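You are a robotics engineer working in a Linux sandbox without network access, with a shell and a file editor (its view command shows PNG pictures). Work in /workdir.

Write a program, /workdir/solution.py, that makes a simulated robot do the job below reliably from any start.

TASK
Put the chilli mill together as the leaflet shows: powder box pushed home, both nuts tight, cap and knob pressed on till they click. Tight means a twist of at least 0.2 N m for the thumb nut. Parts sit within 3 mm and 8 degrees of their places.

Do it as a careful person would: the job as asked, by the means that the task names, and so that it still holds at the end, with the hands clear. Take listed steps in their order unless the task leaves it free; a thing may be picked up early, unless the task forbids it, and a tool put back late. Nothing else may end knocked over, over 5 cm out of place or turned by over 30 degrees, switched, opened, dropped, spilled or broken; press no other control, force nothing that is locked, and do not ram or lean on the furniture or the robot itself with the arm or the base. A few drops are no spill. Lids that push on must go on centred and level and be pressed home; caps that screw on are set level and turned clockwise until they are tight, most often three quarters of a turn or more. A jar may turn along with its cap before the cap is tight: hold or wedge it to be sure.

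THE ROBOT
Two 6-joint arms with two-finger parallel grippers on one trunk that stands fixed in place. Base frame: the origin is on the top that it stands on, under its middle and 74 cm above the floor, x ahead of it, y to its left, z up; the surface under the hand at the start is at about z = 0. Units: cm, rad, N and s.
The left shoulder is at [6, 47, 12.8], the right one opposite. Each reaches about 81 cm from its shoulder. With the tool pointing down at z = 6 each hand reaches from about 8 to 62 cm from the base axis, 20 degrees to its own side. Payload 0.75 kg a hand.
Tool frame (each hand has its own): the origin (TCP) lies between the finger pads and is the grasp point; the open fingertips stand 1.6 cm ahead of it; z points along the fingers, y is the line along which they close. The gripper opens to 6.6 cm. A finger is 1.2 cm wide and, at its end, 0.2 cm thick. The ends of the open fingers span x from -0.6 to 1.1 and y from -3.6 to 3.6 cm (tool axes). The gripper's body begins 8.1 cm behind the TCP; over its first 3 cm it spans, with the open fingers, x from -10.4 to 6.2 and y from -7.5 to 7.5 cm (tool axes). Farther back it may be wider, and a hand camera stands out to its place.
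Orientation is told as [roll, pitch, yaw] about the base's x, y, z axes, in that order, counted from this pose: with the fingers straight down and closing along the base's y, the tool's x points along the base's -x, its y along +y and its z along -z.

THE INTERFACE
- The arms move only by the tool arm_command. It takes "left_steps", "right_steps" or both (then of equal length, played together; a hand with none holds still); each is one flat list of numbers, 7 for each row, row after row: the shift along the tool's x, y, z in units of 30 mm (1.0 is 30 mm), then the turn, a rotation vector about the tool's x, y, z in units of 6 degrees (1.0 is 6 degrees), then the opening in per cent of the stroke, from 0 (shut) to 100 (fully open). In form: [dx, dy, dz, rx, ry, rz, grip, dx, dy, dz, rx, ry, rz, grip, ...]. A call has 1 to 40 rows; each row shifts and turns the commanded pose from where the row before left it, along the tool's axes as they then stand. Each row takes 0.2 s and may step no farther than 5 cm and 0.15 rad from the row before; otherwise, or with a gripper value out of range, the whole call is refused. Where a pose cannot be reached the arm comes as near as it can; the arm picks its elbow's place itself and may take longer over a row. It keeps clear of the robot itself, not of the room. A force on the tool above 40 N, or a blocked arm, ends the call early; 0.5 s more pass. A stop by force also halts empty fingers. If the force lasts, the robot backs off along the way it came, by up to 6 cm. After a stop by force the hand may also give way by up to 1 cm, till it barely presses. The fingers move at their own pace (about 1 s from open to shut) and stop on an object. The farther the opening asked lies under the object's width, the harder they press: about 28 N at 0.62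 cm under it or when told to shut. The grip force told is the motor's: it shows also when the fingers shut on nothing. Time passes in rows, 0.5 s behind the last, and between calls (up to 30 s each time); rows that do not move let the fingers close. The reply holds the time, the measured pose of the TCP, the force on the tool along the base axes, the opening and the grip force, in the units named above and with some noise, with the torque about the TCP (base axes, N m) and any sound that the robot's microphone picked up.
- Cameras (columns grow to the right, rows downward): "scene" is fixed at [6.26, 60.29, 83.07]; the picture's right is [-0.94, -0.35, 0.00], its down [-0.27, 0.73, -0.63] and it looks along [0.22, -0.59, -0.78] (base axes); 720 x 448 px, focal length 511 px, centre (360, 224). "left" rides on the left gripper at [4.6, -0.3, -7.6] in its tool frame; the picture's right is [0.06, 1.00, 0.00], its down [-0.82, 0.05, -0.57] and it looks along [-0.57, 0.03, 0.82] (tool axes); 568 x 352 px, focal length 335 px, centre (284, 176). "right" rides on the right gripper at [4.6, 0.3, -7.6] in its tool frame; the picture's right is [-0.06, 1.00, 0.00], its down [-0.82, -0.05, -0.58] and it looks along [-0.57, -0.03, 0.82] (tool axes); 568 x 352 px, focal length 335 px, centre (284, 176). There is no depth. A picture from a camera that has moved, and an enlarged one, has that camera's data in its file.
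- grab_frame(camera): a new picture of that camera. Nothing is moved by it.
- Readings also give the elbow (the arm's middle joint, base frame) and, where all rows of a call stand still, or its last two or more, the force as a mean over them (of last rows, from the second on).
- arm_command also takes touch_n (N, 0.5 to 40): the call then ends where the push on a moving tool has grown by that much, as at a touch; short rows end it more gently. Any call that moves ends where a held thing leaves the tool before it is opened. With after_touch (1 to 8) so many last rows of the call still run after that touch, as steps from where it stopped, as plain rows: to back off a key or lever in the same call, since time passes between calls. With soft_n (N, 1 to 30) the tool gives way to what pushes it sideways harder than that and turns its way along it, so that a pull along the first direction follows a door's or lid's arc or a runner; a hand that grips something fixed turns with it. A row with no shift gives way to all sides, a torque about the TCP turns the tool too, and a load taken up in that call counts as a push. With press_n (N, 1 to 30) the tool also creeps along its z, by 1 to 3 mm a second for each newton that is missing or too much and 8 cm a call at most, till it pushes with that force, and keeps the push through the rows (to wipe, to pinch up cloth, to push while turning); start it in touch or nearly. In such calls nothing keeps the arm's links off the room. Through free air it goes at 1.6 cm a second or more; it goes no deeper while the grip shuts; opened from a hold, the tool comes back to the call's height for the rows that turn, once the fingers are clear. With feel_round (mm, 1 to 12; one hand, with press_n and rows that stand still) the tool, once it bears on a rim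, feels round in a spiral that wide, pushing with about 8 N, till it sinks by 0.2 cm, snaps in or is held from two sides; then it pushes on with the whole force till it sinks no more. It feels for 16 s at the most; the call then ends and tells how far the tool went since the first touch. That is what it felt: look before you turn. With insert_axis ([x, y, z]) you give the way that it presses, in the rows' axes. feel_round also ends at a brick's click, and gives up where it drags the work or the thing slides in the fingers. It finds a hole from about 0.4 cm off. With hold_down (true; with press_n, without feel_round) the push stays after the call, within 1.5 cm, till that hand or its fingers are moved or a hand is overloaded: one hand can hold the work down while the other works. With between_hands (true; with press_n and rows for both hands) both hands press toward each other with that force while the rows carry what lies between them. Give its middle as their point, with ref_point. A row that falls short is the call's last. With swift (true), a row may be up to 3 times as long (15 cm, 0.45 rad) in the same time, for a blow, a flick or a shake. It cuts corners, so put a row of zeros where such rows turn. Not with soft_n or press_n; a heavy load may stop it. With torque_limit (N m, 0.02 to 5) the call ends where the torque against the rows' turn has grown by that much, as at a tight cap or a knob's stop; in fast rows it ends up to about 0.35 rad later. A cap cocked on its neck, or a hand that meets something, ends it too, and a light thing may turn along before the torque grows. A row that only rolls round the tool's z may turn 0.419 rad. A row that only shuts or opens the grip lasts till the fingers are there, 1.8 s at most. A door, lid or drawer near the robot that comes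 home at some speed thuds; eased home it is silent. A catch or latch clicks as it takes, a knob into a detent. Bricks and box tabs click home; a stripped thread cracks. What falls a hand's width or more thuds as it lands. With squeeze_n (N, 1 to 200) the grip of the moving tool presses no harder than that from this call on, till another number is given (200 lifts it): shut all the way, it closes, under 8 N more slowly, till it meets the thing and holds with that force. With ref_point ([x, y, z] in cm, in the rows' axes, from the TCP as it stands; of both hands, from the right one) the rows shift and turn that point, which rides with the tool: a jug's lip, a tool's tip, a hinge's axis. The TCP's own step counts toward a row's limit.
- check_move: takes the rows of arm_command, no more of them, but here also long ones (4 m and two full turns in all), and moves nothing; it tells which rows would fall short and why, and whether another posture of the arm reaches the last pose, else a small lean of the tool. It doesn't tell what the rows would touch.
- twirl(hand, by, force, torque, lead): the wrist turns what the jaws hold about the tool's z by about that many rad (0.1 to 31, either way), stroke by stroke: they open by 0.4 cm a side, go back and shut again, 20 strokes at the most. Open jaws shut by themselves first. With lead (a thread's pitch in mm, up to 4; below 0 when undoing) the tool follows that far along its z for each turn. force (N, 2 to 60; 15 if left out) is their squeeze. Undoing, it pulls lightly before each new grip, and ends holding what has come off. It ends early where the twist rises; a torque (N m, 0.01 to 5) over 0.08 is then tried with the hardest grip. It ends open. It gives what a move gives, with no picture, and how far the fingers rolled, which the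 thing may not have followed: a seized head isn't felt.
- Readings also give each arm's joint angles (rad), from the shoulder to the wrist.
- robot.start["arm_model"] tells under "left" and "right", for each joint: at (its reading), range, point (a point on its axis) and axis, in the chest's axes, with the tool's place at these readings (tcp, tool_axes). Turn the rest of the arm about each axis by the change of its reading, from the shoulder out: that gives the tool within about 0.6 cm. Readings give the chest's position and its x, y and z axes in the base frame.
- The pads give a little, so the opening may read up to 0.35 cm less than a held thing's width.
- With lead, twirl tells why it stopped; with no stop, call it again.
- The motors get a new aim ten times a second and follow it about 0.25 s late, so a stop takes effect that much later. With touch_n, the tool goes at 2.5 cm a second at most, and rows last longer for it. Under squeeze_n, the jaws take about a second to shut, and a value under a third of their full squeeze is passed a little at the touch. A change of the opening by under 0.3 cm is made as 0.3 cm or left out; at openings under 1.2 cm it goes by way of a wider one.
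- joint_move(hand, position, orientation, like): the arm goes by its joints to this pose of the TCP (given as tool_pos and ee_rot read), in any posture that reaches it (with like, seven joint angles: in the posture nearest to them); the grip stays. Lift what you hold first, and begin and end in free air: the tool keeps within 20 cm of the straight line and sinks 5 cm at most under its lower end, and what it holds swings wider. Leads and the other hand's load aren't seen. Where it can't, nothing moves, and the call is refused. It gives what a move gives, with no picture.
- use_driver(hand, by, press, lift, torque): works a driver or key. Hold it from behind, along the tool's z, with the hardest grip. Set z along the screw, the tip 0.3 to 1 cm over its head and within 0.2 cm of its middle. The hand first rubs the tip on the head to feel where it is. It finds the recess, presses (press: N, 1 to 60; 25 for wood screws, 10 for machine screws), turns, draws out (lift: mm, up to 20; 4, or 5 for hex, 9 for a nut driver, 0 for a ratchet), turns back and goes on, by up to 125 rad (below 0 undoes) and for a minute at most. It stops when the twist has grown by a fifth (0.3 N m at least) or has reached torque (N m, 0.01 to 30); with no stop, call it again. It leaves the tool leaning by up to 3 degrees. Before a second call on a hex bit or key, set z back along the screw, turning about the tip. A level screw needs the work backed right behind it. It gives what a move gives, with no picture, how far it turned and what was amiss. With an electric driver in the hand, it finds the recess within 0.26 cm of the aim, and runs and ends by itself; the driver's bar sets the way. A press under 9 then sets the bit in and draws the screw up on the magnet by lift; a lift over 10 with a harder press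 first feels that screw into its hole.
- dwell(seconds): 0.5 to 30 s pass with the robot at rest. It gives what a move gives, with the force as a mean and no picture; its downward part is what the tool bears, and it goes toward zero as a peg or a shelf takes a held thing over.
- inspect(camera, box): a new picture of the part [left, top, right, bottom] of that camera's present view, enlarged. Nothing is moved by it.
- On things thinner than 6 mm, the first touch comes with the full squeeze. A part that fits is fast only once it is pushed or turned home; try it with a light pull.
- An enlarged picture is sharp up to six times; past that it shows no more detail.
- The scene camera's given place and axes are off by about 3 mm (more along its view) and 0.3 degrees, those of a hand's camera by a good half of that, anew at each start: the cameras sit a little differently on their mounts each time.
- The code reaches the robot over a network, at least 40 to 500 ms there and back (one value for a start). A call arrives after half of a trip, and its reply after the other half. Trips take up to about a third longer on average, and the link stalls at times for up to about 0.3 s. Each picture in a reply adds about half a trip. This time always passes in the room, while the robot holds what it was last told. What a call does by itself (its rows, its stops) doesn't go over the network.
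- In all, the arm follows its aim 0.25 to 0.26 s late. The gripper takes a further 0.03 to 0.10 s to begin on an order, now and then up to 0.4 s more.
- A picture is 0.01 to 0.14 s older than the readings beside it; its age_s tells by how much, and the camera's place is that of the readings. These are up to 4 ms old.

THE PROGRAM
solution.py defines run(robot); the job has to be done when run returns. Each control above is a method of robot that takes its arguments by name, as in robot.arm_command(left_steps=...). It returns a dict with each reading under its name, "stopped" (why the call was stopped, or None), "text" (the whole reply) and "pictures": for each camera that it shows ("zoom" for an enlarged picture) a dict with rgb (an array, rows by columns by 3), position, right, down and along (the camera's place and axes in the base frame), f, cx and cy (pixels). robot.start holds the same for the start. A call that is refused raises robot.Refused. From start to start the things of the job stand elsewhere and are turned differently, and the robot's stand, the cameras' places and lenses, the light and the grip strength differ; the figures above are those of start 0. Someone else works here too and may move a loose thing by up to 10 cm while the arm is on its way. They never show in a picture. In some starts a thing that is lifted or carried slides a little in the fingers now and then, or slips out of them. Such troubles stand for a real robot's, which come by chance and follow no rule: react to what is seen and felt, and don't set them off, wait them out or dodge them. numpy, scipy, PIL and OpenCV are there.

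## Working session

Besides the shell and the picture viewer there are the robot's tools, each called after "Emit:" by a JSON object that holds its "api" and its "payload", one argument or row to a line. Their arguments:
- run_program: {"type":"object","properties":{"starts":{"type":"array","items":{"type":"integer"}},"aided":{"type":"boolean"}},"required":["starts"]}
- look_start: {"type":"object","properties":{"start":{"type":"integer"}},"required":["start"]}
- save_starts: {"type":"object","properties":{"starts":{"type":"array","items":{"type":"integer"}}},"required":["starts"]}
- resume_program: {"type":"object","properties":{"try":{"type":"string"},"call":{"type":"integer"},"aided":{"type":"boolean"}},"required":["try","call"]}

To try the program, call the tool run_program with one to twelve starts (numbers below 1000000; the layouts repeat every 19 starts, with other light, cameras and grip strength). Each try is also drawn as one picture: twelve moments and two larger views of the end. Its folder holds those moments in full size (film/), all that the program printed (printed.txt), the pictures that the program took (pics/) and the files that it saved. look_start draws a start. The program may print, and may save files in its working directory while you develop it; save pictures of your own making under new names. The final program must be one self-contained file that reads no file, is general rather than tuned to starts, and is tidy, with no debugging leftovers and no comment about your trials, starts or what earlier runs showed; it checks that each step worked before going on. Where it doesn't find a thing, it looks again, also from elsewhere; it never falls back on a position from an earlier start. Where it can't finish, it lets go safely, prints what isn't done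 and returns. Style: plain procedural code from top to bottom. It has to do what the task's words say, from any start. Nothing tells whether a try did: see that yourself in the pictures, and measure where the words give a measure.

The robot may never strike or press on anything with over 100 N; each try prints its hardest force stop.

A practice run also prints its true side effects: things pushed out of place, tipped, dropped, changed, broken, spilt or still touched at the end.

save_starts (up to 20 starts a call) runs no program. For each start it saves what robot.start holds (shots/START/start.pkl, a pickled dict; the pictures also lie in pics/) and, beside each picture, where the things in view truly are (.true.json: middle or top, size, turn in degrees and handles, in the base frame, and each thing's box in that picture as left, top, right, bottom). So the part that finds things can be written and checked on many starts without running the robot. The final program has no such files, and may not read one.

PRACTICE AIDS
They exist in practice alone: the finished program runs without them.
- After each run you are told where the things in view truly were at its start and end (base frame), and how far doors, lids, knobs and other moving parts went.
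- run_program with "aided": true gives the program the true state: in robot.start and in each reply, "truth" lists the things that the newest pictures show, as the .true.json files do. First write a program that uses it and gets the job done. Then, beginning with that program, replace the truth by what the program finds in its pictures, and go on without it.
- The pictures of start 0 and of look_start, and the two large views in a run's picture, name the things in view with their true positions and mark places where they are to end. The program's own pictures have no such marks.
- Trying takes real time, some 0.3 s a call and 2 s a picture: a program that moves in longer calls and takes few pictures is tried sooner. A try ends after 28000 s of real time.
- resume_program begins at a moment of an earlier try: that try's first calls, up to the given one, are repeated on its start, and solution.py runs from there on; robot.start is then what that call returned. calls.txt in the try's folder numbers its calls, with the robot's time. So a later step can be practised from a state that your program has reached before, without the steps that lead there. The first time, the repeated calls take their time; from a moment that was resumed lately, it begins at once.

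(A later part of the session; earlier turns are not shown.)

```bash
cd /workdir; cat src/00*.py src/10*.py src/20*.py src/30*.py
```

```text
import cv2
import numpy as np
from scipy.interpolate import CubicSpline
from scipy.spatial.transform import Rotation

# ---------------------------------------------------------------- geometry

UP = np.array([0.0, 0.0, 1.0])


def turn(vector):
    return Rotation.from_rotvec(vector).as_matrix()


def turn_of(matrix):
    return Rotation.from_matrix(matrix).as_rotvec()


def frame(origin=(0, 0, 0), axes=None, yaw=0.0):
    pose = np.eye(4)
    pose[:3, :3] = turn(yaw * UP) if axes is None else axes
    pose[:3, 3] = origin
    return pose


def inverse(pose):
    return frame(-pose[:3, :3].T @ pose[:3, 3], pose[:3, :3].T)


def carry(pose, points):
    return np.asarray(points, float) @ pose[:3, :3].T + pose[:3, 3]


def shifted(pose, shift):
    return frame(shift) @ pose


def twisted(pose, twist):
    """The pose shifted by twist[:3] and turned about its own origin by twist[3:]."""
    return frame(pose[:3, 3] + twist[:3], turn(twist[3:]) @ pose[:3, :3])


def twist_between(first, second):
    return np.r_[second[:3, 3] - first[:3, 3], turn_of(second[:3, :3] @ first[:3, :3].T)]


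def yaw_of(pose):
    return np.arctan2(pose[1, 0] - pose[0, 1], pose[0, 0] + pose[1, 1])


def tilt_of(pose):
    return np.arccos(np.clip(abs(pose[2, 2]), 0, 1))


def wrap(angle, period=2 * np.pi):
    return (angle + period / 2) % period - period / 2


def heading(angle):
    return np.array([np.cos(angle), np.sin(angle), 0.0])


def unit(vector):
    return vector / (np.linalg.norm(vector, axis=-1, keepdims=True) + 1e-12)


def cross_matrix(v):
    return np.array([[0, -v[2], v[1]], [v[2], 0, -v[0]], [-v[1], v[0], 0]])


def square_up(axes):
    u, _, v = np.linalg.svd(axes)
    return u @ v


def lever(arm):
    """Maps a twist about one point to the same motion told about a point `arm` farther on."""
    matrix = np.eye(6)
    matrix[:3, 3:] = -cross_matrix(arm)
    return matrix


def spread(shift, angle):
    """Covariance of a twist from its standard deviations, one or three for each half."""
    return np.diag(np.r_[np.broadcast_to(shift, 3), np.broadcast_to(angle, 3)] ** 2.0)


# ---------------------------------------------------------------- the parts, in cm, each in its own frame

# Tints: the least step in lightness, redness and yellowness that a material makes against plain ground.
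STEEL = (0, 0, 0)
RED = (0, 0.5, 0)
BRASS = (0, 0, 0.4)
WOOD = (0, 0.2, 0)
BLACK = (-0.4, 0, 0)
CREAM = (0.3, 0, 0)


def block(low, high, tint, weight=1.0, foot=True):
    corners = np.array([low, high], float)
    return {"corners": corners, "place": np.eye(4), "middle": corners.mean(0), "tint": tint, "weight": weight, "foot": foot}


def lathe(profile, rims, tint, at=(0, 0), weight=1.0, smooth=False):
    """A turned solid: (radius, height) points up its outside and down its inside; `rims` are the sharp ones."""
    profile = np.array(profile, float)
    solid = {"profile": profile, "rims": list(rims), "place": frame((*at, 0)), "middle": profile[:, 1].mean() * UP,
             "tint": tint, "weight": weight}
    if smooth:
        outside = profile[:profile[:, 1].argmax() + 1]
        length = np.r_[0, np.cumsum(np.linalg.norm(np.diff(outside, axis=0), axis=1))]
        solid["curve"] = CubicSpline(length, outside)(np.linspace(0, length[-1], 400))
    return solid


def circle(radius, height, at=(0, 0), weight=1.0):
    return lathe([(radius, height)], [0], STEEL, at, weight)


def placed(shape, pose):
    return [dict(solid, place=pose @ solid["place"]) for solid in shape]


POST_X, POST_TOP, PLATE_TOP, FACE_Y, PIN_X = 5.6, 13.85, 8.6, -5.5, 7.0
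TRAY_FLOOR, TRAY_RIM = 0.4, 1.4

SHAPES = {
    "mill": [block((-7.5, -6.5, 0.4), (7.5, 6.5, 1.6), RED, 0.15),
             block((-6.6, -5.5, 1.6), (6.6, 5.5, 7.8), WOOD, 0.4),
             block((-6.9, -5.8, 7.8), (6.9, 5.8, PLATE_TOP), RED),
             circle(2.15, PLATE_TOP + 0.01)]
            + [lathe([(0.65, PLATE_TOP), (0.65, POST_TOP), (0.28, POST_TOP), (0.28, 15.7), (0, 15.7)], [0, 1], STEEL, (x, 0))
               for x in (-POST_X, POST_X)],
    "tray": [block((-14, -15.5, 0.0), (14, 15.5, 1.2), CREAM)],
    "box": [block((-3.6, -3.6, 0), (3.6, 5.8, 0.4), WOOD, 0.0),
            block((-3.6, -3.6, 0), (-3.2, 5.8, 3.5), WOOD),
            block((3.2, -3.6, 0), (3.6, 5.8, 3.5), WOOD),
            block((-3.6, 5.4, 0), (3.6, 5.8, 3.5), WOOD),
            block((-3.6, -3.6, 0), (3.6, -3.15, 3.5), WOOD, 0.3),
            block((-4.2, -4.2, 0), (4.2, -3.55, 3.97), (-0.3, 0.2, 0)),
            *placed([lathe([(0.48, 0), (0.48, 0.8), (0.89, 0.9), (0.89, 1.75), (0.7, 1.95), (0, 1.95)], [3, 4], BRASS)],
                    frame((0, -4.2, 2.05), turn([np.pi / 2, 0, 0])))],
    "spindle": [lathe([(0.4, 0), (0.4, 1.6)], [], STEEL, weight=0.0),
                lathe([(0, 1.6), (1.42, 1.6), (1.3, 2.3), (0.62, 3.7), (0, 3.7)], [1], BLACK),
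                lathe([(0.45, 3.7), (0.45, 10.4), (0, 10.4)], [0, 1], STEEL),
                block((-0.31, -0.31, 10.4), (0.31, 0.31, 12.0), STEEL),
                lathe([(0.29, 12.0), (0.29, 13.3), (0.2, 13.4), (0, 13.4)], [1], STEEL)],
    "ring": [lathe([(2.1, 0), (2.1, 2.1), (1.57, 2.1), (1.6, 0)], [0, 1, 2, 3], BLACK)],
    "hopper": [lathe([(2.5, 0), (2.5, 1.2), (2.95, 1.8), (3.46, 2.4), (3.81, 3.2), (4.05, 4.0), (4.25, 4.8), (4.05, 4.8),
                      (3.6, 3.2), (3.2, 2.4), (2.2, 1.3), (2.2, 0)], [0, 6, 7], BRASS)],
    "bar": [block((-6.7, -1.2, 0), (6.7, 1.2, 0.7), RED), circle(0.49, 0.71)]
           + [circle(0.35, 0.71, (x, 0)) for x in (-POST_X, POST_X)],
    "nut": [lathe([(0.7, 0), (0.7, 0.4), (1.3, 0.4), (1.3, 1.35), (1.25, 1.4), (0.32, 1.4), (0.32, 0)], [2, 3, 5], BRASS)],
    "spacer": [lathe([(0.95, 0), (0.95, 1.95), (0.5, 1.95)], [0, 1], STEEL),
               lathe([(0.5, 1.95), (0.5, 0), (0, 0)], [0], BLACK)],
    "crank": [block((-1.1, -1, 0), (1.1, 1, 1.55), BLACK),
              block((1.1, -1, 0.1), (8.0, 1, 0.68), BLACK),
              block((-0.34, -0.34, 1.55), (0.34, 0.34, 1.56), BLACK, 0.6),
              lathe([(0.35, 0.68), (0.35, 2.62), (0.27, 2.7), (0, 2.7)], [1], STEEL, (PIN_X, 0))],
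    "cap": [lathe([(0.9, 0), (0.9, 0.7), (0.9, 1.3), (0.8, 1.7), (0.5, 1.9), (0, 2.0)], [0], STEEL, smooth=True)],
    "knob": [lathe([(0.93, 0), (0.85, 0.5), (0.91, 1), (1.07, 1.5), (1.25, 2), (1.34, 2.5), (1.23, 3), (0.85, 3.37), (0, 3.5)],
                   [0], WOOD, smooth=True)],
}
SHAPES["stand"] = [block((-2.5, -2.5, -0.4), (2.5, 2.5, 1.6), WOOD)] + SHAPES["spindle"]

# Paints: bounds on lightness, redness and yellowness, counted from the tray's, and the share of a part that has them.
RED_PAINT = ((-9, 0.45, -0.2), (9, 9, 0.3), 0.4)
BRASS_PAINT = ((-9, 0.05, 0.45), (9, 0.8, 9), 0.5)
WOOD_PAINT = ((-9, 0.12, 0.08), (9, 0.45, 0.45), 0.6)
PAINTS = {
    "mill": RED_PAINT, "bar": RED_PAINT, "hopper": BRASS_PAINT, "nut": BRASS_PAINT,
    "box": WOOD_PAINT, "stand": WOOD_PAINT, "knob": WOOD_PAINT,
    "tray": ((-0.6, -0.1, -0.1), (0.6, 0.1, 0.1), 0.5),
    "spindle": ((-9, -0.14, -0.2), (9, 0.14, 0.12), 0.4),
    "ring": ((-1.4, -0.14, -0.2), (-0.3, 0.08, 0.03), 0.6),
    "spacer": ((-0.45, -0.1, -0.08), (0.6, 0.08, 0.08), 0.5),
    "crank": ((-9, -0.14, -0.2), (-0.65, 0.12, 0.1), 0.6),
    "cap": ((-0.2, -0.18, -0.3), (9, 0.03, -0.055), 0.1),
}

# Where each part belongs, in the mill's frame: its front is -y and the crank points to the back.
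SEATS = {
    "box": frame((0, FACE_Y + 3.6, 1.6)),
    "spindle": frame((0, 0, 6.2)),
    "ring": frame((0, 0, 7.8)),
    "hopper": frame((0, 0, PLATE_TOP)),
    "bar": frame((0, 0, POST_TOP)),
    "first nut": frame((-POST_X, 0, POST_TOP + 0.7)),
    "second nut": frame((POST_X, 0, POST_TOP + 0.7)),
    "spacer": frame((0, 0, POST_TOP + 0.7)),
    "crank": frame((0, 0, 16.6), yaw=np.pi / 2),
    "cap": frame((0, 0, 18.15)),
    "knob": frame((0, PIN_X, 17.3)),
}


# ---------------------------------------------------------------- fitting shapes to pictures

def make_view(picture, camera):
    """A picture prepared for fitting; `camera` is its true pose as far as it is known."""
    rgb = cv2.GaussianBlur(picture["rgb"].astype(np.float32), (0, 0), 0.8)
    log = np.log(rgb + 14.0)
    red, green, blue = log[..., 0], log[..., 1], log[..., 2]
    tones = np.dstack([(red + green + blue) / 3, 1.3 * (red - green), green - blue])
    grain = np.median(np.abs(tones[2:] - tones[:-2]).reshape(-1, 3), axis=0)
    return {"rgb": picture["rgb"], "tones": tones, "camera": camera, "f": picture["f"],
            "centre": np.array([picture["cx"], picture["cy"]]),
            "scale": (0.012 + 2.0 * grain).astype(np.float32),
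            "covered": np.zeros(rgb.shape[:2], np.uint8), "maps": {}}


def project(view, points):
    seen = carry(inverse(view["camera"]), points)
    return view["centre"] + view["f"] * seen[..., :2] / np.maximum(seen[..., 2:], 0.5)


def rays(view, pixels):
    flat = (np.asarray(pixels, float) - view["centre"]) / view["f"]
    return unit(np.concatenate([flat, np.ones(flat.shape[:-1] + (1,))], -1) @ view["camera"][:3, :3].T)


def on_level(view, pixels, height):
    eye, ray = view["camera"][:3, 3], rays(view, pixels)
    return eye + ray * (height - eye[2]) / np.minimum(ray[..., 2:], -0.02)


def sample(image, pixels):
    at = (pixels - 0.5).astype(np.float32)
    return cv2.remap(image, at[..., 0], at[..., 1], cv2.INTER_LINEAR, borderMode=cv2.BORDER_REPLICATE)


def in_sight(view, pixels, margin=3):
    height, width = view["covered"].shape
    inside = np.all((pixels > margin) & (pixels < [width - margin, height - margin]), axis=-1)
    at = np.clip(pixels, 0, [width - 1, height - 1]).astype(int)
    return inside & (view["covered"][at[..., 1], at[..., 0]] == 0)


def first_hit(solids, origin, directions):
    """For each ray from `origin`: how far it gets, and the index of the solid that stops it."""
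    far = np.full(len(directions), np.inf)
    which = np.full(len(directions), -1)
    with np.errstate(all="ignore"):
        for index, solid in enumerate(solids):
            eye, ways = carry(inverse(solid["place"]), origin), directions @ solid["place"][:3, :3]
            if "corners" in solid:
                a, b = (solid["corners"][0] - eye) / ways, (solid["corners"][1] - eye) / ways
                enter, leave = np.minimum(a, b).max(1), np.maximum(a, b).min(1)
                reach = np.where((leave > enter) & (enter > 0), enter, np.inf)
            elif len(solid["profile"]) > 1:
                (r0, z0), (r1, z1) = solid["profile"][:-1].T[:, :, None], solid["profile"][1:].T[:, :, None]
                t = (z0 - eye[2]) / ways[:, 2]
                radius = np.hypot(eye[0] + t * ways[:, 0], eye[1] + t * ways[:, 1])
                flat = (z0 == z1) & (t > 0) & (radius > np.minimum(r0, r1)) & (radius < np.maximum(r0, r1))
                reach = np.where(flat, t, np.inf).min(0)
                slope = (r1 - r0) / (z1 - z0)
                here, growth = r0 + slope * (eye[2] - z0), slope * ways[:, 2]
                a = ways[:, 0] ** 2 + ways[:, 1] ** 2 - growth ** 2
                b = ways[:, :2] @ eye[:2] - here * growth
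                root = np.sqrt(b * b - a * (eye[:2] @ eye[:2] - here ** 2))
                for t in ((-b - root) / a, (-b + root) / a):
                    z = eye[2] + t * ways[:, 2]
                    wall = (t > 0) & (z > np.minimum(z0, z1)) & (z < np.maximum(z0, z1))
                    reach = np.minimum(reach, np.where(wall, t, np.inf).min(0))
            else:
                continue
            which = np.where(reach < far, index, which)
            far = np.minimum(far, reach)
    return far, which


def edges_of(solid, eye, step):
    """Points on a solid's sharp edges and on its outline as seen from `eye`, with their tangents."""
    points, tangents = [np.zeros((0, 3))], [np.zeros((0, 3))]
    eye = carry(inverse(solid["place"]), eye)

    def line(a, b):
        count = max(1, int(round(np.linalg.norm(b - a) / step)))
        points.append(a + (np.arange(count)[:, None] + 0.5) / count * (b - a))
        tangents.append(np.tile(unit(b - a), (count, 1)))

    if "corners" in solid:
        corners = solid["corners"]
        for axis in range(3):
            for u, v in ((0, 0), (0, 1), (1, 0), (1, 1)):
                pick = np.roll([0, u, v], axis)
                a = corners[pick, [0, 1, 2]]
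                b = a.copy()
                b[axis] = corners[1, axis]
                if solid["foot"] or axis == 2 or pick[2] == 1:
                    line(a, b)
    else:
        for radius, z in solid["profile"][solid["rims"]]:
            angles = np.linspace(0, 2 * np.pi, max(12, int(2 * np.pi * radius / step)), endpoint=False)
            out = np.stack([np.cos(angles), np.sin(angles), 0 * angles], 1)
            points.append(radius * out + z * UP)
            tangents.append(np.cross(UP, out))
        distance, bearing = np.hypot(eye[0], eye[1]) + 1e-9, np.arctan2(eye[1], eye[0])
        curve = solid.get("curve", solid["profile"])
        low, high = curve[:-1], curve[1:]
        rise = np.maximum(high[:, 1] - low[:, 1], 1e-9)
        cosine = (low[:, 0] + (high[:, 0] - low[:, 0]) / rise * (eye[2] - low[:, 1])) / distance
        shown = (rise > 1e-6) & (np.abs(cosine) < 1)
        for side in (-1, 1):
            angles = bearing + side * np.arccos(cosine[shown])
            out = np.stack([np.cos(angles), np.sin(angles), 0 * angles], 1)
            ends = [end[shown, :1] * out + end[shown, 1:] * UP for end in (low, high)]
            if "curve" in solid:
                way = np.cumsum(np.linalg.norm(np.diff(ends[0], axis=0, prepend=ends[0][:1]), axis=1))
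                spaced = np.unique(way // step, return_index=True)[1]
                points.append(ends[0][spaced])
                tangents.append(unit(np.cross(np.cross(np.cross(UP, out), ends[1] - ends[0]), ends[0] - eye))[spaced])
            else:
                for a, b in zip(*ends):
                    line(a, b)
    return carry(solid["place"], np.vstack(points)), np.vstack(tangents) @ solid["place"][:3, :3].T


def visible_edges(view, shape, pose, others=(), gap=6.0, framed=True):
    """The shape's edge points that the view should show, some `gap` pixels apart."""
    eye = view["camera"][:3, 3]
    near = carry(inverse(pose), eye)
    points, tangents, weights = [], [], []
    for solid in shape:
        if solid["weight"] > 0:
            p, t = edges_of(solid, near, gap * np.linalg.norm(near - carry(solid["place"], solid["middle"])) / view["f"])
            points.append(p)
            tangents.append(t)
            weights.append(np.full(len(p), solid["weight"]))
    points, tangents, weights = carry(pose, np.vstack(points)), np.vstack(tangents) @ pose[:3, :3].T, np.concatenate(weights)
    pixels = project(view, points)
    along = project(view, points + 0.01 * tangents) - pixels
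    distance = np.linalg.norm(points - eye, axis=1)
    weights = weights * np.clip(np.linalg.norm(along, axis=1) * distance / (0.01 * view["f"]), 0, 1)
    keep = (in_sight(view, pixels) | (not framed)) & ((points - eye) @ view["camera"][:3, 2] > 2.0)
    points, pixels, distance, weights = points[keep], pixels[keep], distance[keep], weights[keep]
    normals = unit(along[keep])[:, ::-1] * [1, -1]
    sides = [rays(view, pixels + side * normals) for side in (-1.2, 1.2)]
    far, which = zip(*[first_hit(shape, near, way @ pose[:3, :3]) for way in sides])
    keep = np.maximum(*far) > distance - 0.15 - 5 * distance / view["f"]
    for other, place in others:
        for way in sides:
            keep &= first_hit(other, carry(inverse(place), eye), way @ place[:3, :3])[0] > distance - 0.3
    tints = np.array([solid["tint"] for solid in shape] + [STEEL], float)
    contrast = tints[which[1]] - tints[which[0]]
    weights = weights * np.where((which[0] == which[1]) & np.isclose(far[0], far[1], atol=0.5), 0.6, 1.0)
    return {"points": points[keep], "pixels": pixels[keep], "normals": normals[keep],
            "weights": weights[keep], "contrast": contrast[keep]}


def pixel_motion(view, points, origin):
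    """How each point's pixel moves with a twist about `origin`."""
    axes = view["camera"][:3, :3]
    seen = (points - view["camera"][:3, 3]) @ axes
    by_shift = (axes.T[None, :2] - (seen[:, :2] / seen[:, 2:])[:, :, None] * axes[:, 2]) * (view["f"] / seen[:, 2])[:, None, None]
    return np.concatenate([by_shift, np.cross((points - origin)[:, None], by_shift)], 2)


def edge_maps(view, blur):
    """Edge strength for eight directions, and each tone's slope, both widened by `blur` pixels."""
    if blur not in view["maps"]:
        shrink = max(1, blur // 2)
        tones = view["tones"] / view["scale"]
        tones = cv2.resize(tones, None, fx=1 / min(shrink, 2), fy=1 / min(shrink, 2), interpolation=cv2.INTER_AREA)
        gx, gy = cv2.Sobel(tones, -1, 1, 0, scale=0.25), cv2.Sobel(tones, -1, 0, 1, scale=0.25)
        xx, xy, yy = (gx * gx).sum(2), (gx * gy).sum(2), (gy * gy).sum(2)
        free = cv2.resize(view["covered"], xx.shape[::-1], interpolation=cv2.INTER_NEAREST) == 0
        size = (view["covered"].shape[1] // shrink, view["covered"].shape[0] // shrink)
        strength = []
        for angle in np.arange(8) * np.pi / 8:
            c, s = float(np.cos(angle)), float(np.sin(angle))
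            power = np.maximum((c * c - 3 * s * s) * xx + 8 * c * s * xy + (s * s - 3 * c * c) * yy, 0)
            layer = cv2.resize(free * power / (power + 6), size, interpolation=cv2.INTER_AREA)
            layer = cv2.GaussianBlur(layer, (0, 0), 0.6 * blur / shrink)
            strength.append((layer - cv2.GaussianBlur(layer, (0, 0), 2.5 * blur / shrink + 2)) * (0.8 + 0.4 * blur))
        soft = cv2.GaussianBlur(cv2.resize(view["tones"], size, interpolation=cv2.INTER_AREA), (0, 0), 0.7 * blur / shrink)
        slopes = [cv2.Sobel(soft, -1, dx, 1 - dx, scale=0.3 * blur / shrink) for dx in (1, 0)]
        view["maps"][blur] = (np.array(strength), slopes, shrink)
    return view["maps"][blur]


def match(view, edges, pixels, blur):
    """How well the edges fit the picture if they lie at `pixels` (one row per trial)."""
    strength, slopes, shrink = edge_maps(view, blur)
    column = np.clip((pixels[..., 0] / shrink).astype(int), 0, strength.shape[2] - 1)
    row = np.clip((pixels[..., 1] / shrink).astype(int), 0, strength.shape[1] - 1)
    normals = edges["normals"]
    direction = np.round(np.arctan2(normals[:, 1], normals[:, 0]) * 8 / np.pi).astype(int) % 8
    score = np.minimum(strength[direction, row, column], 1.0)
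    for tone in range(3):
        told = np.flatnonzero(edges["contrast"][:, tone])
        at = row[:, told], column[:, told], tone
        step = slopes[0][at] * normals[told, 0] + slopes[1][at] * normals[told, 1]
        score[:, told] += np.clip(step / edges["contrast"][told, tone], -0.5, 1.0)
    return np.where(in_sight(view, pixels), score, 0.15) @ edges["weights"] / (edges["weights"].sum() + 1e-9)


def search(views, shape, pose, doubt, others):
    """The best pose within the doubt, by drawing ever narrower clouds of trials."""
    random = np.random.default_rng(0)
    guess, cloud, precision = pose, doubt, np.linalg.inv(doubt)
    for stage in range(9):
        if stage % 3 == 0:
            shown = [(view, visible_edges(view, shape, pose, others(view), gap=9.0)) for view in views]
            shown = [(view, {key: value[::len(value) // 220 + 1] for key, value in edges.items()}, pose)
                     for view, edges in shown if len(edges["points"]) >= 8]
        twists = random.normal(size=(2500 if stage == 0 else 700, 6)) @ np.linalg.cholesky(cloud).T * 1.2
        away = twists + twist_between(guess, pose)
        score, widest = -0.006 * np.einsum("ni,ij,nj->n", away, precision, away), 0.0
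        for view, edges, then in shown:
            points = carry(pose @ inverse(then), edges["points"])
            motion = pixel_motion(view, points, pose[:3, 3])
            sway = np.sqrt(np.einsum("nij,jk,nik->", motion, cloud, motion) / len(motion))
            moved = pose[:3, 3] + twists[:, None, :3] + (points - pose[:3, 3]) @ turn(twists[:, 3:]).transpose(0, 2, 1)
            score += match(view, edges, project(view, moved), 8 if sway > 22 else 4 if sway > 7 else 2) / len(shown)
            widest = max(widest, sway)
        if widest < 1.2:
            break
        best = twists[np.argsort(-score)[:20]]
        share = np.linspace(2, 0.2, 20)[:, None] / 22
        mean = (share * best).sum(0)
        cloud = 0.9 * (best - mean).T @ (share * (best - mean)) + 0.08 * cloud
        pose = twisted(pose, mean)
    return pose


def snap(view, edges, reach):
    """For each edge point: how far along its normal the picture's edge lies, and how clear it is."""
    offsets = np.arange(-reach - 1.5, reach + 1.6, 0.5)
    normals = edges["normals"]
    lines = edges["pixels"][:, None] + offsets[:, None] * normals[:, None]
    across = normals[:, None, ::-1] * [1, -1]
    profile = sum(sample(view["tones"], lines + side * across) for side in (-2.0, 0.0, 2.0)) / 3
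    step = (profile[:, 4:] - profile[:, :-4]) / view["scale"]
    size = np.linalg.norm(step, axis=2)
    offsets = offsets[2:-2]
    agrees = np.einsum("nkt,nt->nk", step, unit(edges["contrast"])) / (size + 1e-6)
    clear = size ** 2 / (size ** 2 + 5.0) * np.where(agrees < -0.3, 0.3, 1.0)
    peak = (size[:, 1:-1] >= size[:, 2:]) & (size[:, 1:-1] > size[:, :-2])
    merit = peak * (clear * (1 + 0.1 * np.log1p(size)) * np.exp(-0.8 * (offsets / reach) ** 2))[:, 1:-1]
    each, best = np.arange(len(size)), merit.argmax(1) + 1
    a, b, c = size[each, best - 1], size[each, best], size[each, best + 1]
    return offsets[best] + 0.25 * (a - c) / np.minimum(a - 2 * b + c, -1e-6), clear[each, best] * (merit.max(1) > 0)


def fit(views, shape, guess, doubt, others=lambda view: ()):
    """Fit a shape's pose to the edges in the views; tells the pose, its doubt and the share of edges found."""
    pose = search(views, shape, guess, doubt, others)
    precision = np.linalg.inv(doubt)
    for reach in (5, 4, 3, 2, 2):
        rows, misses, clear, weights = [], [], [], []
        for view in views:
            edges = visible_edges(view, shape, pose, others(view))
            if len(edges["points"]):
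                miss, seen = snap(view, edges, reach)
                rows.append(np.einsum("ni,nij->nj", edges["normals"], pixel_motion(view, edges["points"], pose[:3, 3])))
                misses.append(miss)
                clear.append(seen)
                weights.append(edges["weights"])
        if sum(len(miss) for miss in misses) < 8:
            return {"pose": guess, "doubt": doubt, "share": 0.0, "count": 0}
        rows, misses, clear, weights = np.vstack(rows), np.concatenate(misses), np.concatenate(clear), np.concatenate(weights)
        twist = np.zeros(6)
        for _ in range(4):
            trust = weights * clear / (1 + ((misses - rows @ twist) / (0.3 * reach)) ** 2) ** 2
            normal = rows.T @ (trust[:, None] * rows) + precision
            twist = np.linalg.solve(normal, rows.T @ (trust * misses) - precision @ twist_between(guess, pose))
        pose = twisted(pose, twist)
    found = weights * clear * (np.abs(misses - rows @ twist) < 1.0)
    return {"pose": pose, "doubt": np.linalg.inv(normal), "share": found.sum() / weights.sum(), "count": found.sum()}


def painted(view, paint):
    """The pixels whose tones, counted from the tray's, lie within the paint's bounds."""
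    tones = view["tones"] - view["white"]
    return np.all((tones > paint[0]) & (tones < paint[1]), axis=2) & (view["covered"] == 0)


def scan(view, shape, paint, stance, yaws, allowed, count):
    """The likeliest poses of a shape, turned from its stance by one of the yaws, wherever it is allowed."""
    outline = carry(stance, np.vstack([edges_of(solid, 30 * np.ones(3), 0.5)[0] for solid in shape]))
    middle, size = (outline.min(0) + outline.max(0)) / 2, np.ptp(outline[:, :2], axis=0).min()
    across = size * view["f"] / (view["camera"][2, 3] - middle[2])
    blur = 8 if across > 75 else 4 if across > 26 else 2
    height, width = view["covered"].shape
    pixels = np.mgrid[4:width:blur, 4:height:blur].reshape(2, -1).T
    share = cv2.blur(painted(view, paint).astype(np.float32), (int(across) + 1,) * 2)[pixels[:, 1], pixels[:, 0]]
    spots = on_level(view, pixels, middle[2])
    keep = allowed(spots) & (share > 0.3 * paint[2])
    spots, cells = spots[keep], (pixels[keep] // 120) @ [1, 10]
    trials = []
    for cell in np.unique(cells):
        here = spots[cells == cell]
        centre = np.median(here, axis=0)
        for yaw in yaws:
            pose = frame(centre, yaw=yaw) @ frame(-middle) @ stance
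            edges = visible_edges(view, shape, pose, gap=blur + 2.0, framed=False)
            edges = {key: value[::len(edges["points"]) // 90 + 1] for key, value in edges.items()}
            score = match(view, edges, project(view, edges["points"] + (here - centre)[:, None]), blur)
            trials += [(score[at], here[at], yaw, shifted(pose, here[at] - centre)) for at in np.argsort(-score)[:30]]
    best = []
    for trial in sorted(trials, key=lambda trial: -trial[0]):
        if len(best) < count and all(np.linalg.norm(trial[1] - kept[1]) > size / 2 or abs(wrap(trial[2] - kept[2])) > 0.6
                                     for kept in best):
            best.append(trial)
    return [trial[3] for trial in best]


def paint_share(view, shape, paint, pose):
    """How much of the shape's face in the view has its paint, as a share of what it should."""
    outline = visible_edges(view, shape, pose, framed=False)["pixels"]
    if not len(outline):
        return 0.0
    pixels = np.stack(np.meshgrid(*np.linspace(outline.min(0), outline.max(0), 32).T), -1).reshape(-1, 2)
    pixels = pixels[in_sight(view, pixels)]
    inside = first_hit(shape, carry(inverse(pose), view["camera"][:3, 3]), rays(view, pixels) @ pose[:3, :3])[1] >= 0
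    column, row = pixels[inside].astype(int).T
    return min(1.0, painted(view, paint)[row, column].sum() / (paint[2] * inside.sum() + 1))


def likeness(view, shape, pose, others=()):
    edges = visible_edges(view, shape, pose, others, gap=3.0, framed=False)
    return match(view, edges, edges["pixels"][None], 2)[0] if len(edges["points"]) else 0.0
```

```bash
cd /workdir; cat src/40*.py src/50*.py
```

```text
# ---------------------------------------------------------------- the arms

HANDS = ("left", "right")
JOINTS = [0, 1, 3, 4, 5, 6]
STROKE = 6.6                                # widest opening of the fingers
FINGERTIP = 1.75                            # how far the fingertips stand ahead of the TCP
WRIST, REACH = 20.0, 59.7                   # from the wrist to the TCP; from the shoulder to the wrist, kept off straight
SAG = 1.3                                   # how far under its way a loaded hand may pass
FINGERS_DOWN = np.diag([-1.0, 1.0, -1.0])
FRICTION = np.array([2.0, 17.0, 6.0, 3.5, 5.0, 2.5]) / 1000     # how far each joint trails its aim, in rad
FINE = np.array([0.7, 0, 0, 0, 0, 0])                           # how much of that a small correction allows for
RUBBING = np.array([0.8, 0, 0, 0.8, 0.8, 0.8])                  # and a rub, in which the arm keeps bearing down

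state = {}


class Trouble(Exception):
    """A step did not work."""


def insist(worked, otherwise):
    if not worked:
        raise Trouble(otherwise)


def other(hand):
    return "left" if hand == "right" else "right"


def set_up(robot):
    state.clear()
    state.update(robot=robot, reading=robot.start, fitted={}, things={}, arms={}, touches={}, watcher=None, clicks=0, pops=0)
    chest = np.array(robot.start["chest position"])
    for hand in HANDS:
        model = robot.start["arm_model"][hand]
        points = np.array(model["point"])[JOINTS] + chest
        state["arms"][hand] = {
            "zero": np.array(model["at"])[JOINTS], "range": np.array(model["range"])[JOINTS], "points": points,
            "axes": unit(np.array(model["axis"])[JOINTS]), "shoulder": points[1],
            "tool": frame(np.array(model["tcp"]) + chest, square_up(np.array(model["tool_axes"]).T)),
            "lag": np.zeros(6), "opening": STROKE, "held": None,
            "white": np.zeros(3)}
    take_reading(robot.start)
    start_calibration()


def listen(reply):
    """Count the sounds of parts that click home or pop off."""
    heard = " ".join(line for line in reply["text"].split("\n") if line.startswith("heard"))
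    state["clicks"] += "snap" in heard or "click" in heard
    state["pops"] += "pop" in heard
    return reply


def take_reading(reply):
    state["reading"] = listen(reply)
    for hand, arm in state["arms"].items():
        axes = Rotation.from_euler("xyz", reply[hand + "_ee_rot"]).as_matrix() @ FINGERS_DOWN
        arm["joints"] = solve(hand, frame(reply[hand + "_tool_pos"], axes), np.array(reply[hand + "_joint angles"])[JOINTS])
        arm["width"] = reply[hand + "_width"]
    return reply


def forward(hand, joints):
    """The tool's pose at these joint angles, and the twist that each joint gives it."""
    arm = state["arms"][hand]
    pose, axes, points = np.eye(4), [], []
    for axis, point, spin in zip(arm["axes"], arm["points"], turn(arm["axes"] * (joints - arm["zero"])[:, None])):
        axes.append(pose[:3, :3] @ axis)
        points.append(carry(pose, point))
        pose = pose @ frame(point - spin @ point, spin)
    pose = pose @ arm["tool"]
    return pose, np.vstack([np.cross(axes, pose[:3, 3] - np.array(points)).T, np.transpose(axes)])


def solve(hand, goal, joints):
    """The joint angles near the given ones that bring the tool to the goal."""
    joints = np.array(joints, float)
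    for _ in range(40):
        pose, motion = forward(hand, joints)
        miss = twist_between(pose, goal)
        if np.abs(miss).max() < 1e-4:
            break
        step = np.linalg.solve(motion.T @ motion + 1e-5 * np.eye(6), motion.T @ miss)
        joints += step * min(1.0, 0.35 / np.abs(step).max())
    return joints


def bearing_from(hand, point):
    away = np.asarray(point)[:2] - state["arms"][hand]["shoulder"][:2]
    return np.arctan2(away[1], away[0])


def stretch(hand, pose):
    return np.linalg.norm(carry(pose, (0, 0, -WRIST)) - state["arms"][hand]["shoulder"])


def posture(hand, goal):
    """The elbow-up joint angles for a pose, or None where it is out of comfortable reach."""
    arm = state["arms"][hand]
    if not 17 < stretch(hand, goal) < REACH:
        return None
    seed = np.array([arm["axes"][0, 2] * bearing_from(hand, carry(goal, (0, 0, -WRIST))), 0.0, 1.6, 0.0, 1.4, 0.0])
    pose, motion = forward(hand, seed)
    seed[5] = turn_of(goal[:3, :3] @ pose[:3, :3].T) @ motion[3:, 5]
    joints = solve(hand, goal, seed)
    joints[5] = wrap(joints[5])
    inside = np.all((joints > arm["range"][:, 0] + 0.12) & (joints < arm["range"][:, 1] - 0.12))
    reached = np.abs(twist_between(forward(hand, joints)[0], goal)).max() < 0.01
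    return joints if inside and reached and abs(joints[3]) < 1.5 and joints[4] > 0.25 else None


def hand_pose(point, yaw, lean=0.0):
    """A tool pose whose camera looks toward `yaw`, with the fingers leaning that way from straight down."""
    return frame(point, turn(yaw * UP) @ turn([0, -lean, 0]) @ FINGERS_DOWN)


def facing(pose):
    return np.arctan2(-pose[0, 1], pose[1, 1])


def tool(hand):
    """Where the tool truly is, as far as it is known."""
    return forward(hand, state["arms"][hand]["joints"] + joint_offsets(hand))[0]


def joints_for(hand, goal, near):
    """The joint readings at which the tool is truly at the goal."""
    offsets = joint_offsets(hand)
    return solve(hand, goal, near + offsets) - offsets


def play(hand, path, opening=None, rest=0, allow=1.0, **options):
    """Take the arm through a list of joint readings, aiming past each by what friction holds back."""
    arm = state["arms"][hand]
    arm["opening"] = arm["opening"] if opening is None else opening
    grip = float(np.clip(100 * arm["opening"] / STROKE, 0, 100))
    began, lag = arm["joints"], arm["lag"]
    here, last, rows = forward(hand, began + lag)[0], began, []
    for joints in path:
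        moving = np.abs(joints - last) > 0.0008
        lag = lag + moving * allow * (np.sign(joints - last) * FRICTION - lag)
        last = np.where(moving, joints, last)
        there = forward(hand, joints + lag)[0]
        shift, spin = np.split(twist_between(np.eye(4), inverse(here) @ there), 2)
        count = int(max(np.linalg.norm(shift) / 4.9, np.linalg.norm(spin) / 0.148)) + 1
        for index in range(count):
            part = turn(-spin * index / count) @ shift / count
            rows.append([*(part / 3), *(np.degrees(spin) / count / 6), grip])
        here = there
    rows += [[0, 0, 0, 0, 0, 0, grip]] * rest
    for first in range(0, len(rows), 40):
        steps = [float(value) for row in rows[first:first + 40] for value in row]
        reply = take_reading(state["robot"].arm_command(**{hand + "_steps": steps}, **options))
        if reply["stopped"]:
            break
    if reply["stopped"] or "press_n" in options or "soft_n" in options:
        arm["lag"] = np.zeros(6)
    else:
        trailing = np.clip(last + lag - arm["joints"], -FRICTION, FRICTION)
        arm["lag"] = np.where(np.abs(arm["joints"] - began) > 0.03, lag, trailing)
    return reply


def ease(length, step):
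    """Shares of a way that starts and ends gently, with no step much over `step`."""
    count = int(length / step) + 1
    if count < 3:
        return np.arange(1, count + 1) / count
    speeds = np.r_[0.4, 0.8, np.ones(count - 2), 0.7, 0.3]
    return np.cumsum(speeds) / speeds.sum()


def follow(hand, poses, **options):
    path = [state["arms"][hand]["joints"]]
    for pose in poses:
        path.append(joints_for(hand, pose, path[-1]))
    return play(hand, path[1:], **options)


def line(start, goal, step=2.5):
    twist = twist_between(start, goal)
    length = max(np.linalg.norm(twist[:3]), 28 * np.linalg.norm(twist[3:]))
    return [twisted(start, share * twist) for share in ease(length, step)]


def slide(hand, goal, step=2.5, **options):
    """Move the tool straight to the goal."""
    return follow(hand, line(tool(hand), goal, step), **options)


def nudge(hand, poses, point, allow=FINE, give=0.015, **options):
    """Small, exact moves. The shoulder sticks when it turns back, so the tool tilts about `point` instead, up to `give`."""
    arm = state["arms"][hand]
    path = np.array([joints_for(hand, pose, arm["joints"]) for pose in poses])
    moves = path[:, 1] - arm["joints"][1]
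    if np.any(np.sign(moves) * arm["lag"][1] < FRICTION[1] / 2):
        pose, motion = forward(hand, arm["joints"] + joint_offsets(hand))
        axis = heading(bearing_from(hand, pose[:3, 3]) + np.pi / 2)
        tilting = np.linalg.solve(motion, np.r_[np.cross(pose[:3, :3] @ point, axis), axis])
        if np.abs(moves).max() < give * abs(tilting[1]):
            path -= np.outer(moves, tilting / tilting[1])
        else:
            allow = 1.0
    return play(hand, path, allow=allow, **options)


def creep(hand, goal, point=(0, 0, 0), way=-UP, gaps=(1.0, 0.6, 0.3, 0.0), within=0.05, give=0.015, beyond=np.inf):
    """Close in on the goal along `way` in short steps, each of which takes out what a point of the tool lies aside.

    The tool goes back only if it has come more than `beyond` past the goal, and gives up where it is held back.
    Tells how far it has ended short of the goal."""
    held_back = 0.0
    for step in range(len(gaps) + 4):
        now = tool(hand)
        miss = carry(goal, point) - carry(now, point)
        aside, spin = miss - (miss @ way) * way, twist_between(now, goal)[3:]
        if step >= len(gaps) and np.linalg.norm(aside) < within and -beyond < miss @ way < 0.12:
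            break
        ahead = miss @ way if miss @ way < -beyond else max(miss @ way - gaps[min(step, len(gaps) - 1)], 0.0)
        spin = spin * np.clip(1 - 0.006 / (np.linalg.norm(spin) + 1e-9), 0, 1)
        axes = turn(spin) @ now[:3, :3]
        nudge(hand, [frame(carry(now, point) + aside + ahead * way - axes @ point, axes)], point, give=give)
        held_back += ahead - (carry(tool(hand), point) - carry(now, point)) @ way
        if held_back > 1.3:
            break
    return (carry(goal, point) - carry(tool(hand), point)) @ way


def travel(hand, goal, level, opening=None, step=3.6):
    """Rise to `level`, swing round the shoulder to above the goal, and come down on it."""
    arm = state["arms"][hand]
    start, end = tool(hand), posture(hand, goal)
    if end is None:
        raise Trouble("the %s arm cannot reach where it has to go" % hand)
    begin = arm["joints"] + joint_offsets(hand)
    bearings = [bearing_from(hand, pose[:3, 3]) for pose in (start, goal)]
    radii = [np.linalg.norm((pose[:3, 3] - arm["shoulder"])[:2]) for pose in (start, goal)]
    heights = [max(level, pose[2, 3]) for pose in (start, goal)]
    way = np.hypot((bearings[1] - bearings[0]) * np.mean(radii), radii[1] - radii[0])
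    spin = np.abs(end - begin)[3:].max() + abs(end[0] - begin[0])
    poses = []
    for share in np.linspace(0, 1, int(max(way / 2, spin / 0.08)) + 2):
        point = arm["shoulder"] + np.interp(share, [0, 1], radii) * heading(np.interp(share, [0, 1], bearings))
        point[2] = np.interp(share, [0, 1], heights)
        poses.append(within_reach(hand, frame(point, forward(hand, begin + share * (end - begin))[0][:3, :3])))
    poses = [start] + poses + [goal]
    twists = [twist_between(a, b) for a, b in zip(poses, poses[1:])]
    marks = np.r_[0, np.cumsum([max(np.linalg.norm(t[:3]), 28 * np.linalg.norm(t[3:])) + 1e-6 for t in twists])]
    path = []
    for mark in ease(marks[-1], step) * marks[-1]:
        index = min(np.searchsorted(marks, mark), len(twists)) - 1
        path.append(twisted(poses[index], twists[index] * (mark - marks[index]) / (marks[index + 1] - marks[index])))
    reply = follow(hand, path, opening=opening)
    if reply["stopped"]:
        raise Trouble("the %s arm was stopped on its way: %s" % (hand, reply["stopped"]))


def set_fingers(hand, opening, **options):
    play(hand, [], opening=opening, rest=1, **options)
    return state["arms"][hand]["width"]


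def roll(hand, angle, opening, **options):
    """Set the fingers, then turn the last joint alone; clockwise seen from behind the tool."""
    arm = state["arms"][hand]
    arm["opening"], grip, count = opening, 100 * opening / STROKE, int(abs(angle) / 0.4) + 1
    steps = [0, 0, 0, 0, 0, 0, grip] + [0, 0, 0, 0, 0, float(np.degrees(angle) / count / 6), grip] * count
    reply = take_reading(state["robot"].arm_command(**{hand + "_steps": steps}, **options))
    if reply["stopped"]:
        arm["lag"] = np.zeros(6)
    return reply


def within_reach(hand, pose):
    """The pose, leaned toward the shoulder about the fingertips as far as it has to be, and then drawn in."""
    outward, tips = heading(bearing_from(hand, pose[:3, 3])), carry(pose, FINGERTIP * UP)
    lean = frame(tips, turn(0.01 * np.cross(outward, UP))) @ frame(-tips)
    for step in range(200):
        if stretch(hand, pose) < REACH - 0.3:
            break
        pose = lean @ pose if step < 20 else shifted(pose, -0.3 * outward)
    return pose


def relax(hand):
    """Give way to whatever pushes on the tool."""
    play(hand, [], rest=5, soft_n=1)


def draw(hand, shift, step):
    """Draw the hand that far off, going on where friction or the loss of a part has cut the way short."""
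    goal = within_reach(hand, shifted(tool(hand), shift))
    for _ in range(3):
        stopped = slide(hand, goal, step)["stopped"]
        if np.linalg.norm(tool(hand)[:3, 3] - goal[:3, 3]) < 0.7 or stopped and "left the tool" not in stopped:
            break


def let_go(hand, opening, away):
    """Open the fingers without a jerk and draw the hand off; tells where it let go."""
    relax(hand)
    release = tool(hand)
    set_fingers(hand, opening)
    state["arms"][hand]["held"] = None
    draw(hand, away, 2.0)
    return release


# ---------------------------------------------------------------- calibration

# The readings are off by an offset in each joint and in each hand camera's mount. A Kalman filter learns these,
# together with the mill's place (x, y, yaw), from every picture in which the mill is fitted.
SLOTS = {"left": 0, "right": 12, "mill": 24}


def start_calibration():
    arm = [0.02, 0.015, 0.015, 0.035, 0.035, 0.055] + [0.18] * 3 + [0.004] * 3
    state["mean"] = np.zeros(27)
    state["doubt"] = np.diag(np.array(arm * 2 + [10.0, 10.0, 1.0]) ** 2)


def joint_offsets(hand):
    return state["mean"][SLOTS[hand]:][:6]


def mill_place():
    x, y, yaw = state["mean"][SLOTS["mill"]:]
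    return frame((x, y, 0), yaw=yaw)


def set_mill_place(pose, shift, angle):
    span = slice(SLOTS["mill"], None)
    state["mean"][span] = pose[0, 3], pose[1, 3], yaw_of(pose)
    state["doubt"][span, :] = state["doubt"][:, span] = 0
    state["doubt"][span, span] = np.diag([shift, shift, angle]) ** 2


def camera_in_tool(view):
    return twisted(view["mount"], state["mean"][SLOTS[view["hand"]] + 6:][:6])


def aim_view(view):
    """Set the view's camera by the present calibration; tells how it moves with the calibration's numbers."""
    hand = view["hand"]
    pose, motion = forward(hand, view["joints"] + joint_offsets(hand))
    view.update(tool=pose, camera=pose @ camera_in_tool(view))
    rows = np.zeros((6, len(state["mean"])))
    rows[:, SLOTS[hand]:][:, :6] = lever(view["camera"][:3, 3] - pose[:3, 3]) @ motion
    rows[:, SLOTS[hand] + 6:][:, :6] = np.kron(np.eye(2), pose[:3, :3])
    return rows


def seeming_motion(view):
    """How the mill's seeming pose in the view depends on the calibration, and the doubt that is left beyond that."""
    reach = lever(mill_place()[:3, 3] - view["camera"][:3, 3])
    rows = -reach @ aim_view(view)
    rows[:, SLOTS["mill"]:] = np.eye(6)[:, [0, 1, 5]]
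    return rows, reach @ spread(0.08, 0.004) @ reach.T


def learn(view, found):
    """Fold one fitted pose of the mill into the calibration, and tell that pose anew."""
    in_camera = inverse(view["camera"]) @ found["pose"]
    before = state["mean"].copy()
    for _ in range(3):
        rows, noise = seeming_motion(view)
        miss = twist_between(mill_place(), view["camera"] @ in_camera) + rows @ (state["mean"] - before)
        gain = state["doubt"] @ rows.T @ np.linalg.inv(rows @ state["doubt"] @ rows.T + noise + 2 * found["doubt"])
        state["mean"] = before + gain @ miss
    state["doubt"] = state["doubt"] - gain @ rows @ state["doubt"]
    state["doubt"] = (state["doubt"] + state["doubt"].T) / 2
    aim_view(view)
    return view["camera"] @ in_camera


def look(hand, at=None, zoom=1.0):
    """A new view from a hand's camera, enlarged round the point `at` if asked."""
    if zoom > 1:
        whole = state["arms"][hand]["whole view"]
        whole["camera"] = tool(hand) @ camera_in_tool(whole)
        half = whole["centre"] / zoom
        middle = np.clip(project(whole, at), half, 2 * whole["centre"] - half)
        box = [float(value) for value in np.r_[middle - half, middle + half]]
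        return hand_view(hand, listen(state["robot"].inspect(camera=hand, box=box))["pictures"]["zoom"])
    return hand_view(hand, listen(state["robot"].grab_frame(camera=hand))["pictures"][hand])


def hand_view(hand, picture):
    """A hand camera's picture prepared for fitting, with the fingers blanked out."""
    arm = state["arms"][hand]
    told = frame(picture["position"], square_up(np.stack([picture[key] for key in ("right", "down", "along")], 1)))
    view = make_view(picture, told)
    read = forward(hand, arm["joints"])[0]
    arm.setdefault("whole view", {"hand": hand, "mount": inverse(read) @ told, "f": view["f"], "centre": view["centre"]})
    mount = arm["whole view"]["mount"]

    # The picture's place is newer than the last reading, but differs from it by a steady shift that is learned here.
    rows = np.hstack([read[:3, :3], np.eye(3)])
    arm["sums"] = arm.get("sums", 0) + rows.T @ np.c_[rows, told[:3, 3] - read[:3, 3]]
    place, shift = np.split(np.linalg.solve(arm["sums"][:, :6] + np.diag([0, 0, 0, 0.1, 0.1, 0.1]), arm["sums"][:, 6]), 2)
    arm["joints"] = solve(hand, shifted(told, -shift) @ inverse(frame(place, mount[:3, :3])), arm["joints"])

    view.update(hand=hand, mount=mount, joints=arm["joints"], white=arm["white"])
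    aim_view(view)
    for side in (-1, 1):
        edge = side * (arm["width"] / 2 - 0.15)
        outline = [(1.15, edge, 1.55), (-0.25, edge, 1.5), (-1.6, edge, -4.8), (-1.6, edge + 12 * side, -4.8),
                   (-0.5, edge + 12 * side, 0.4)]
        cv2.fillPoly(view["covered"], [project(view, carry(view["tool"], outline)).round().astype(np.int32)], 1)
    return view
```

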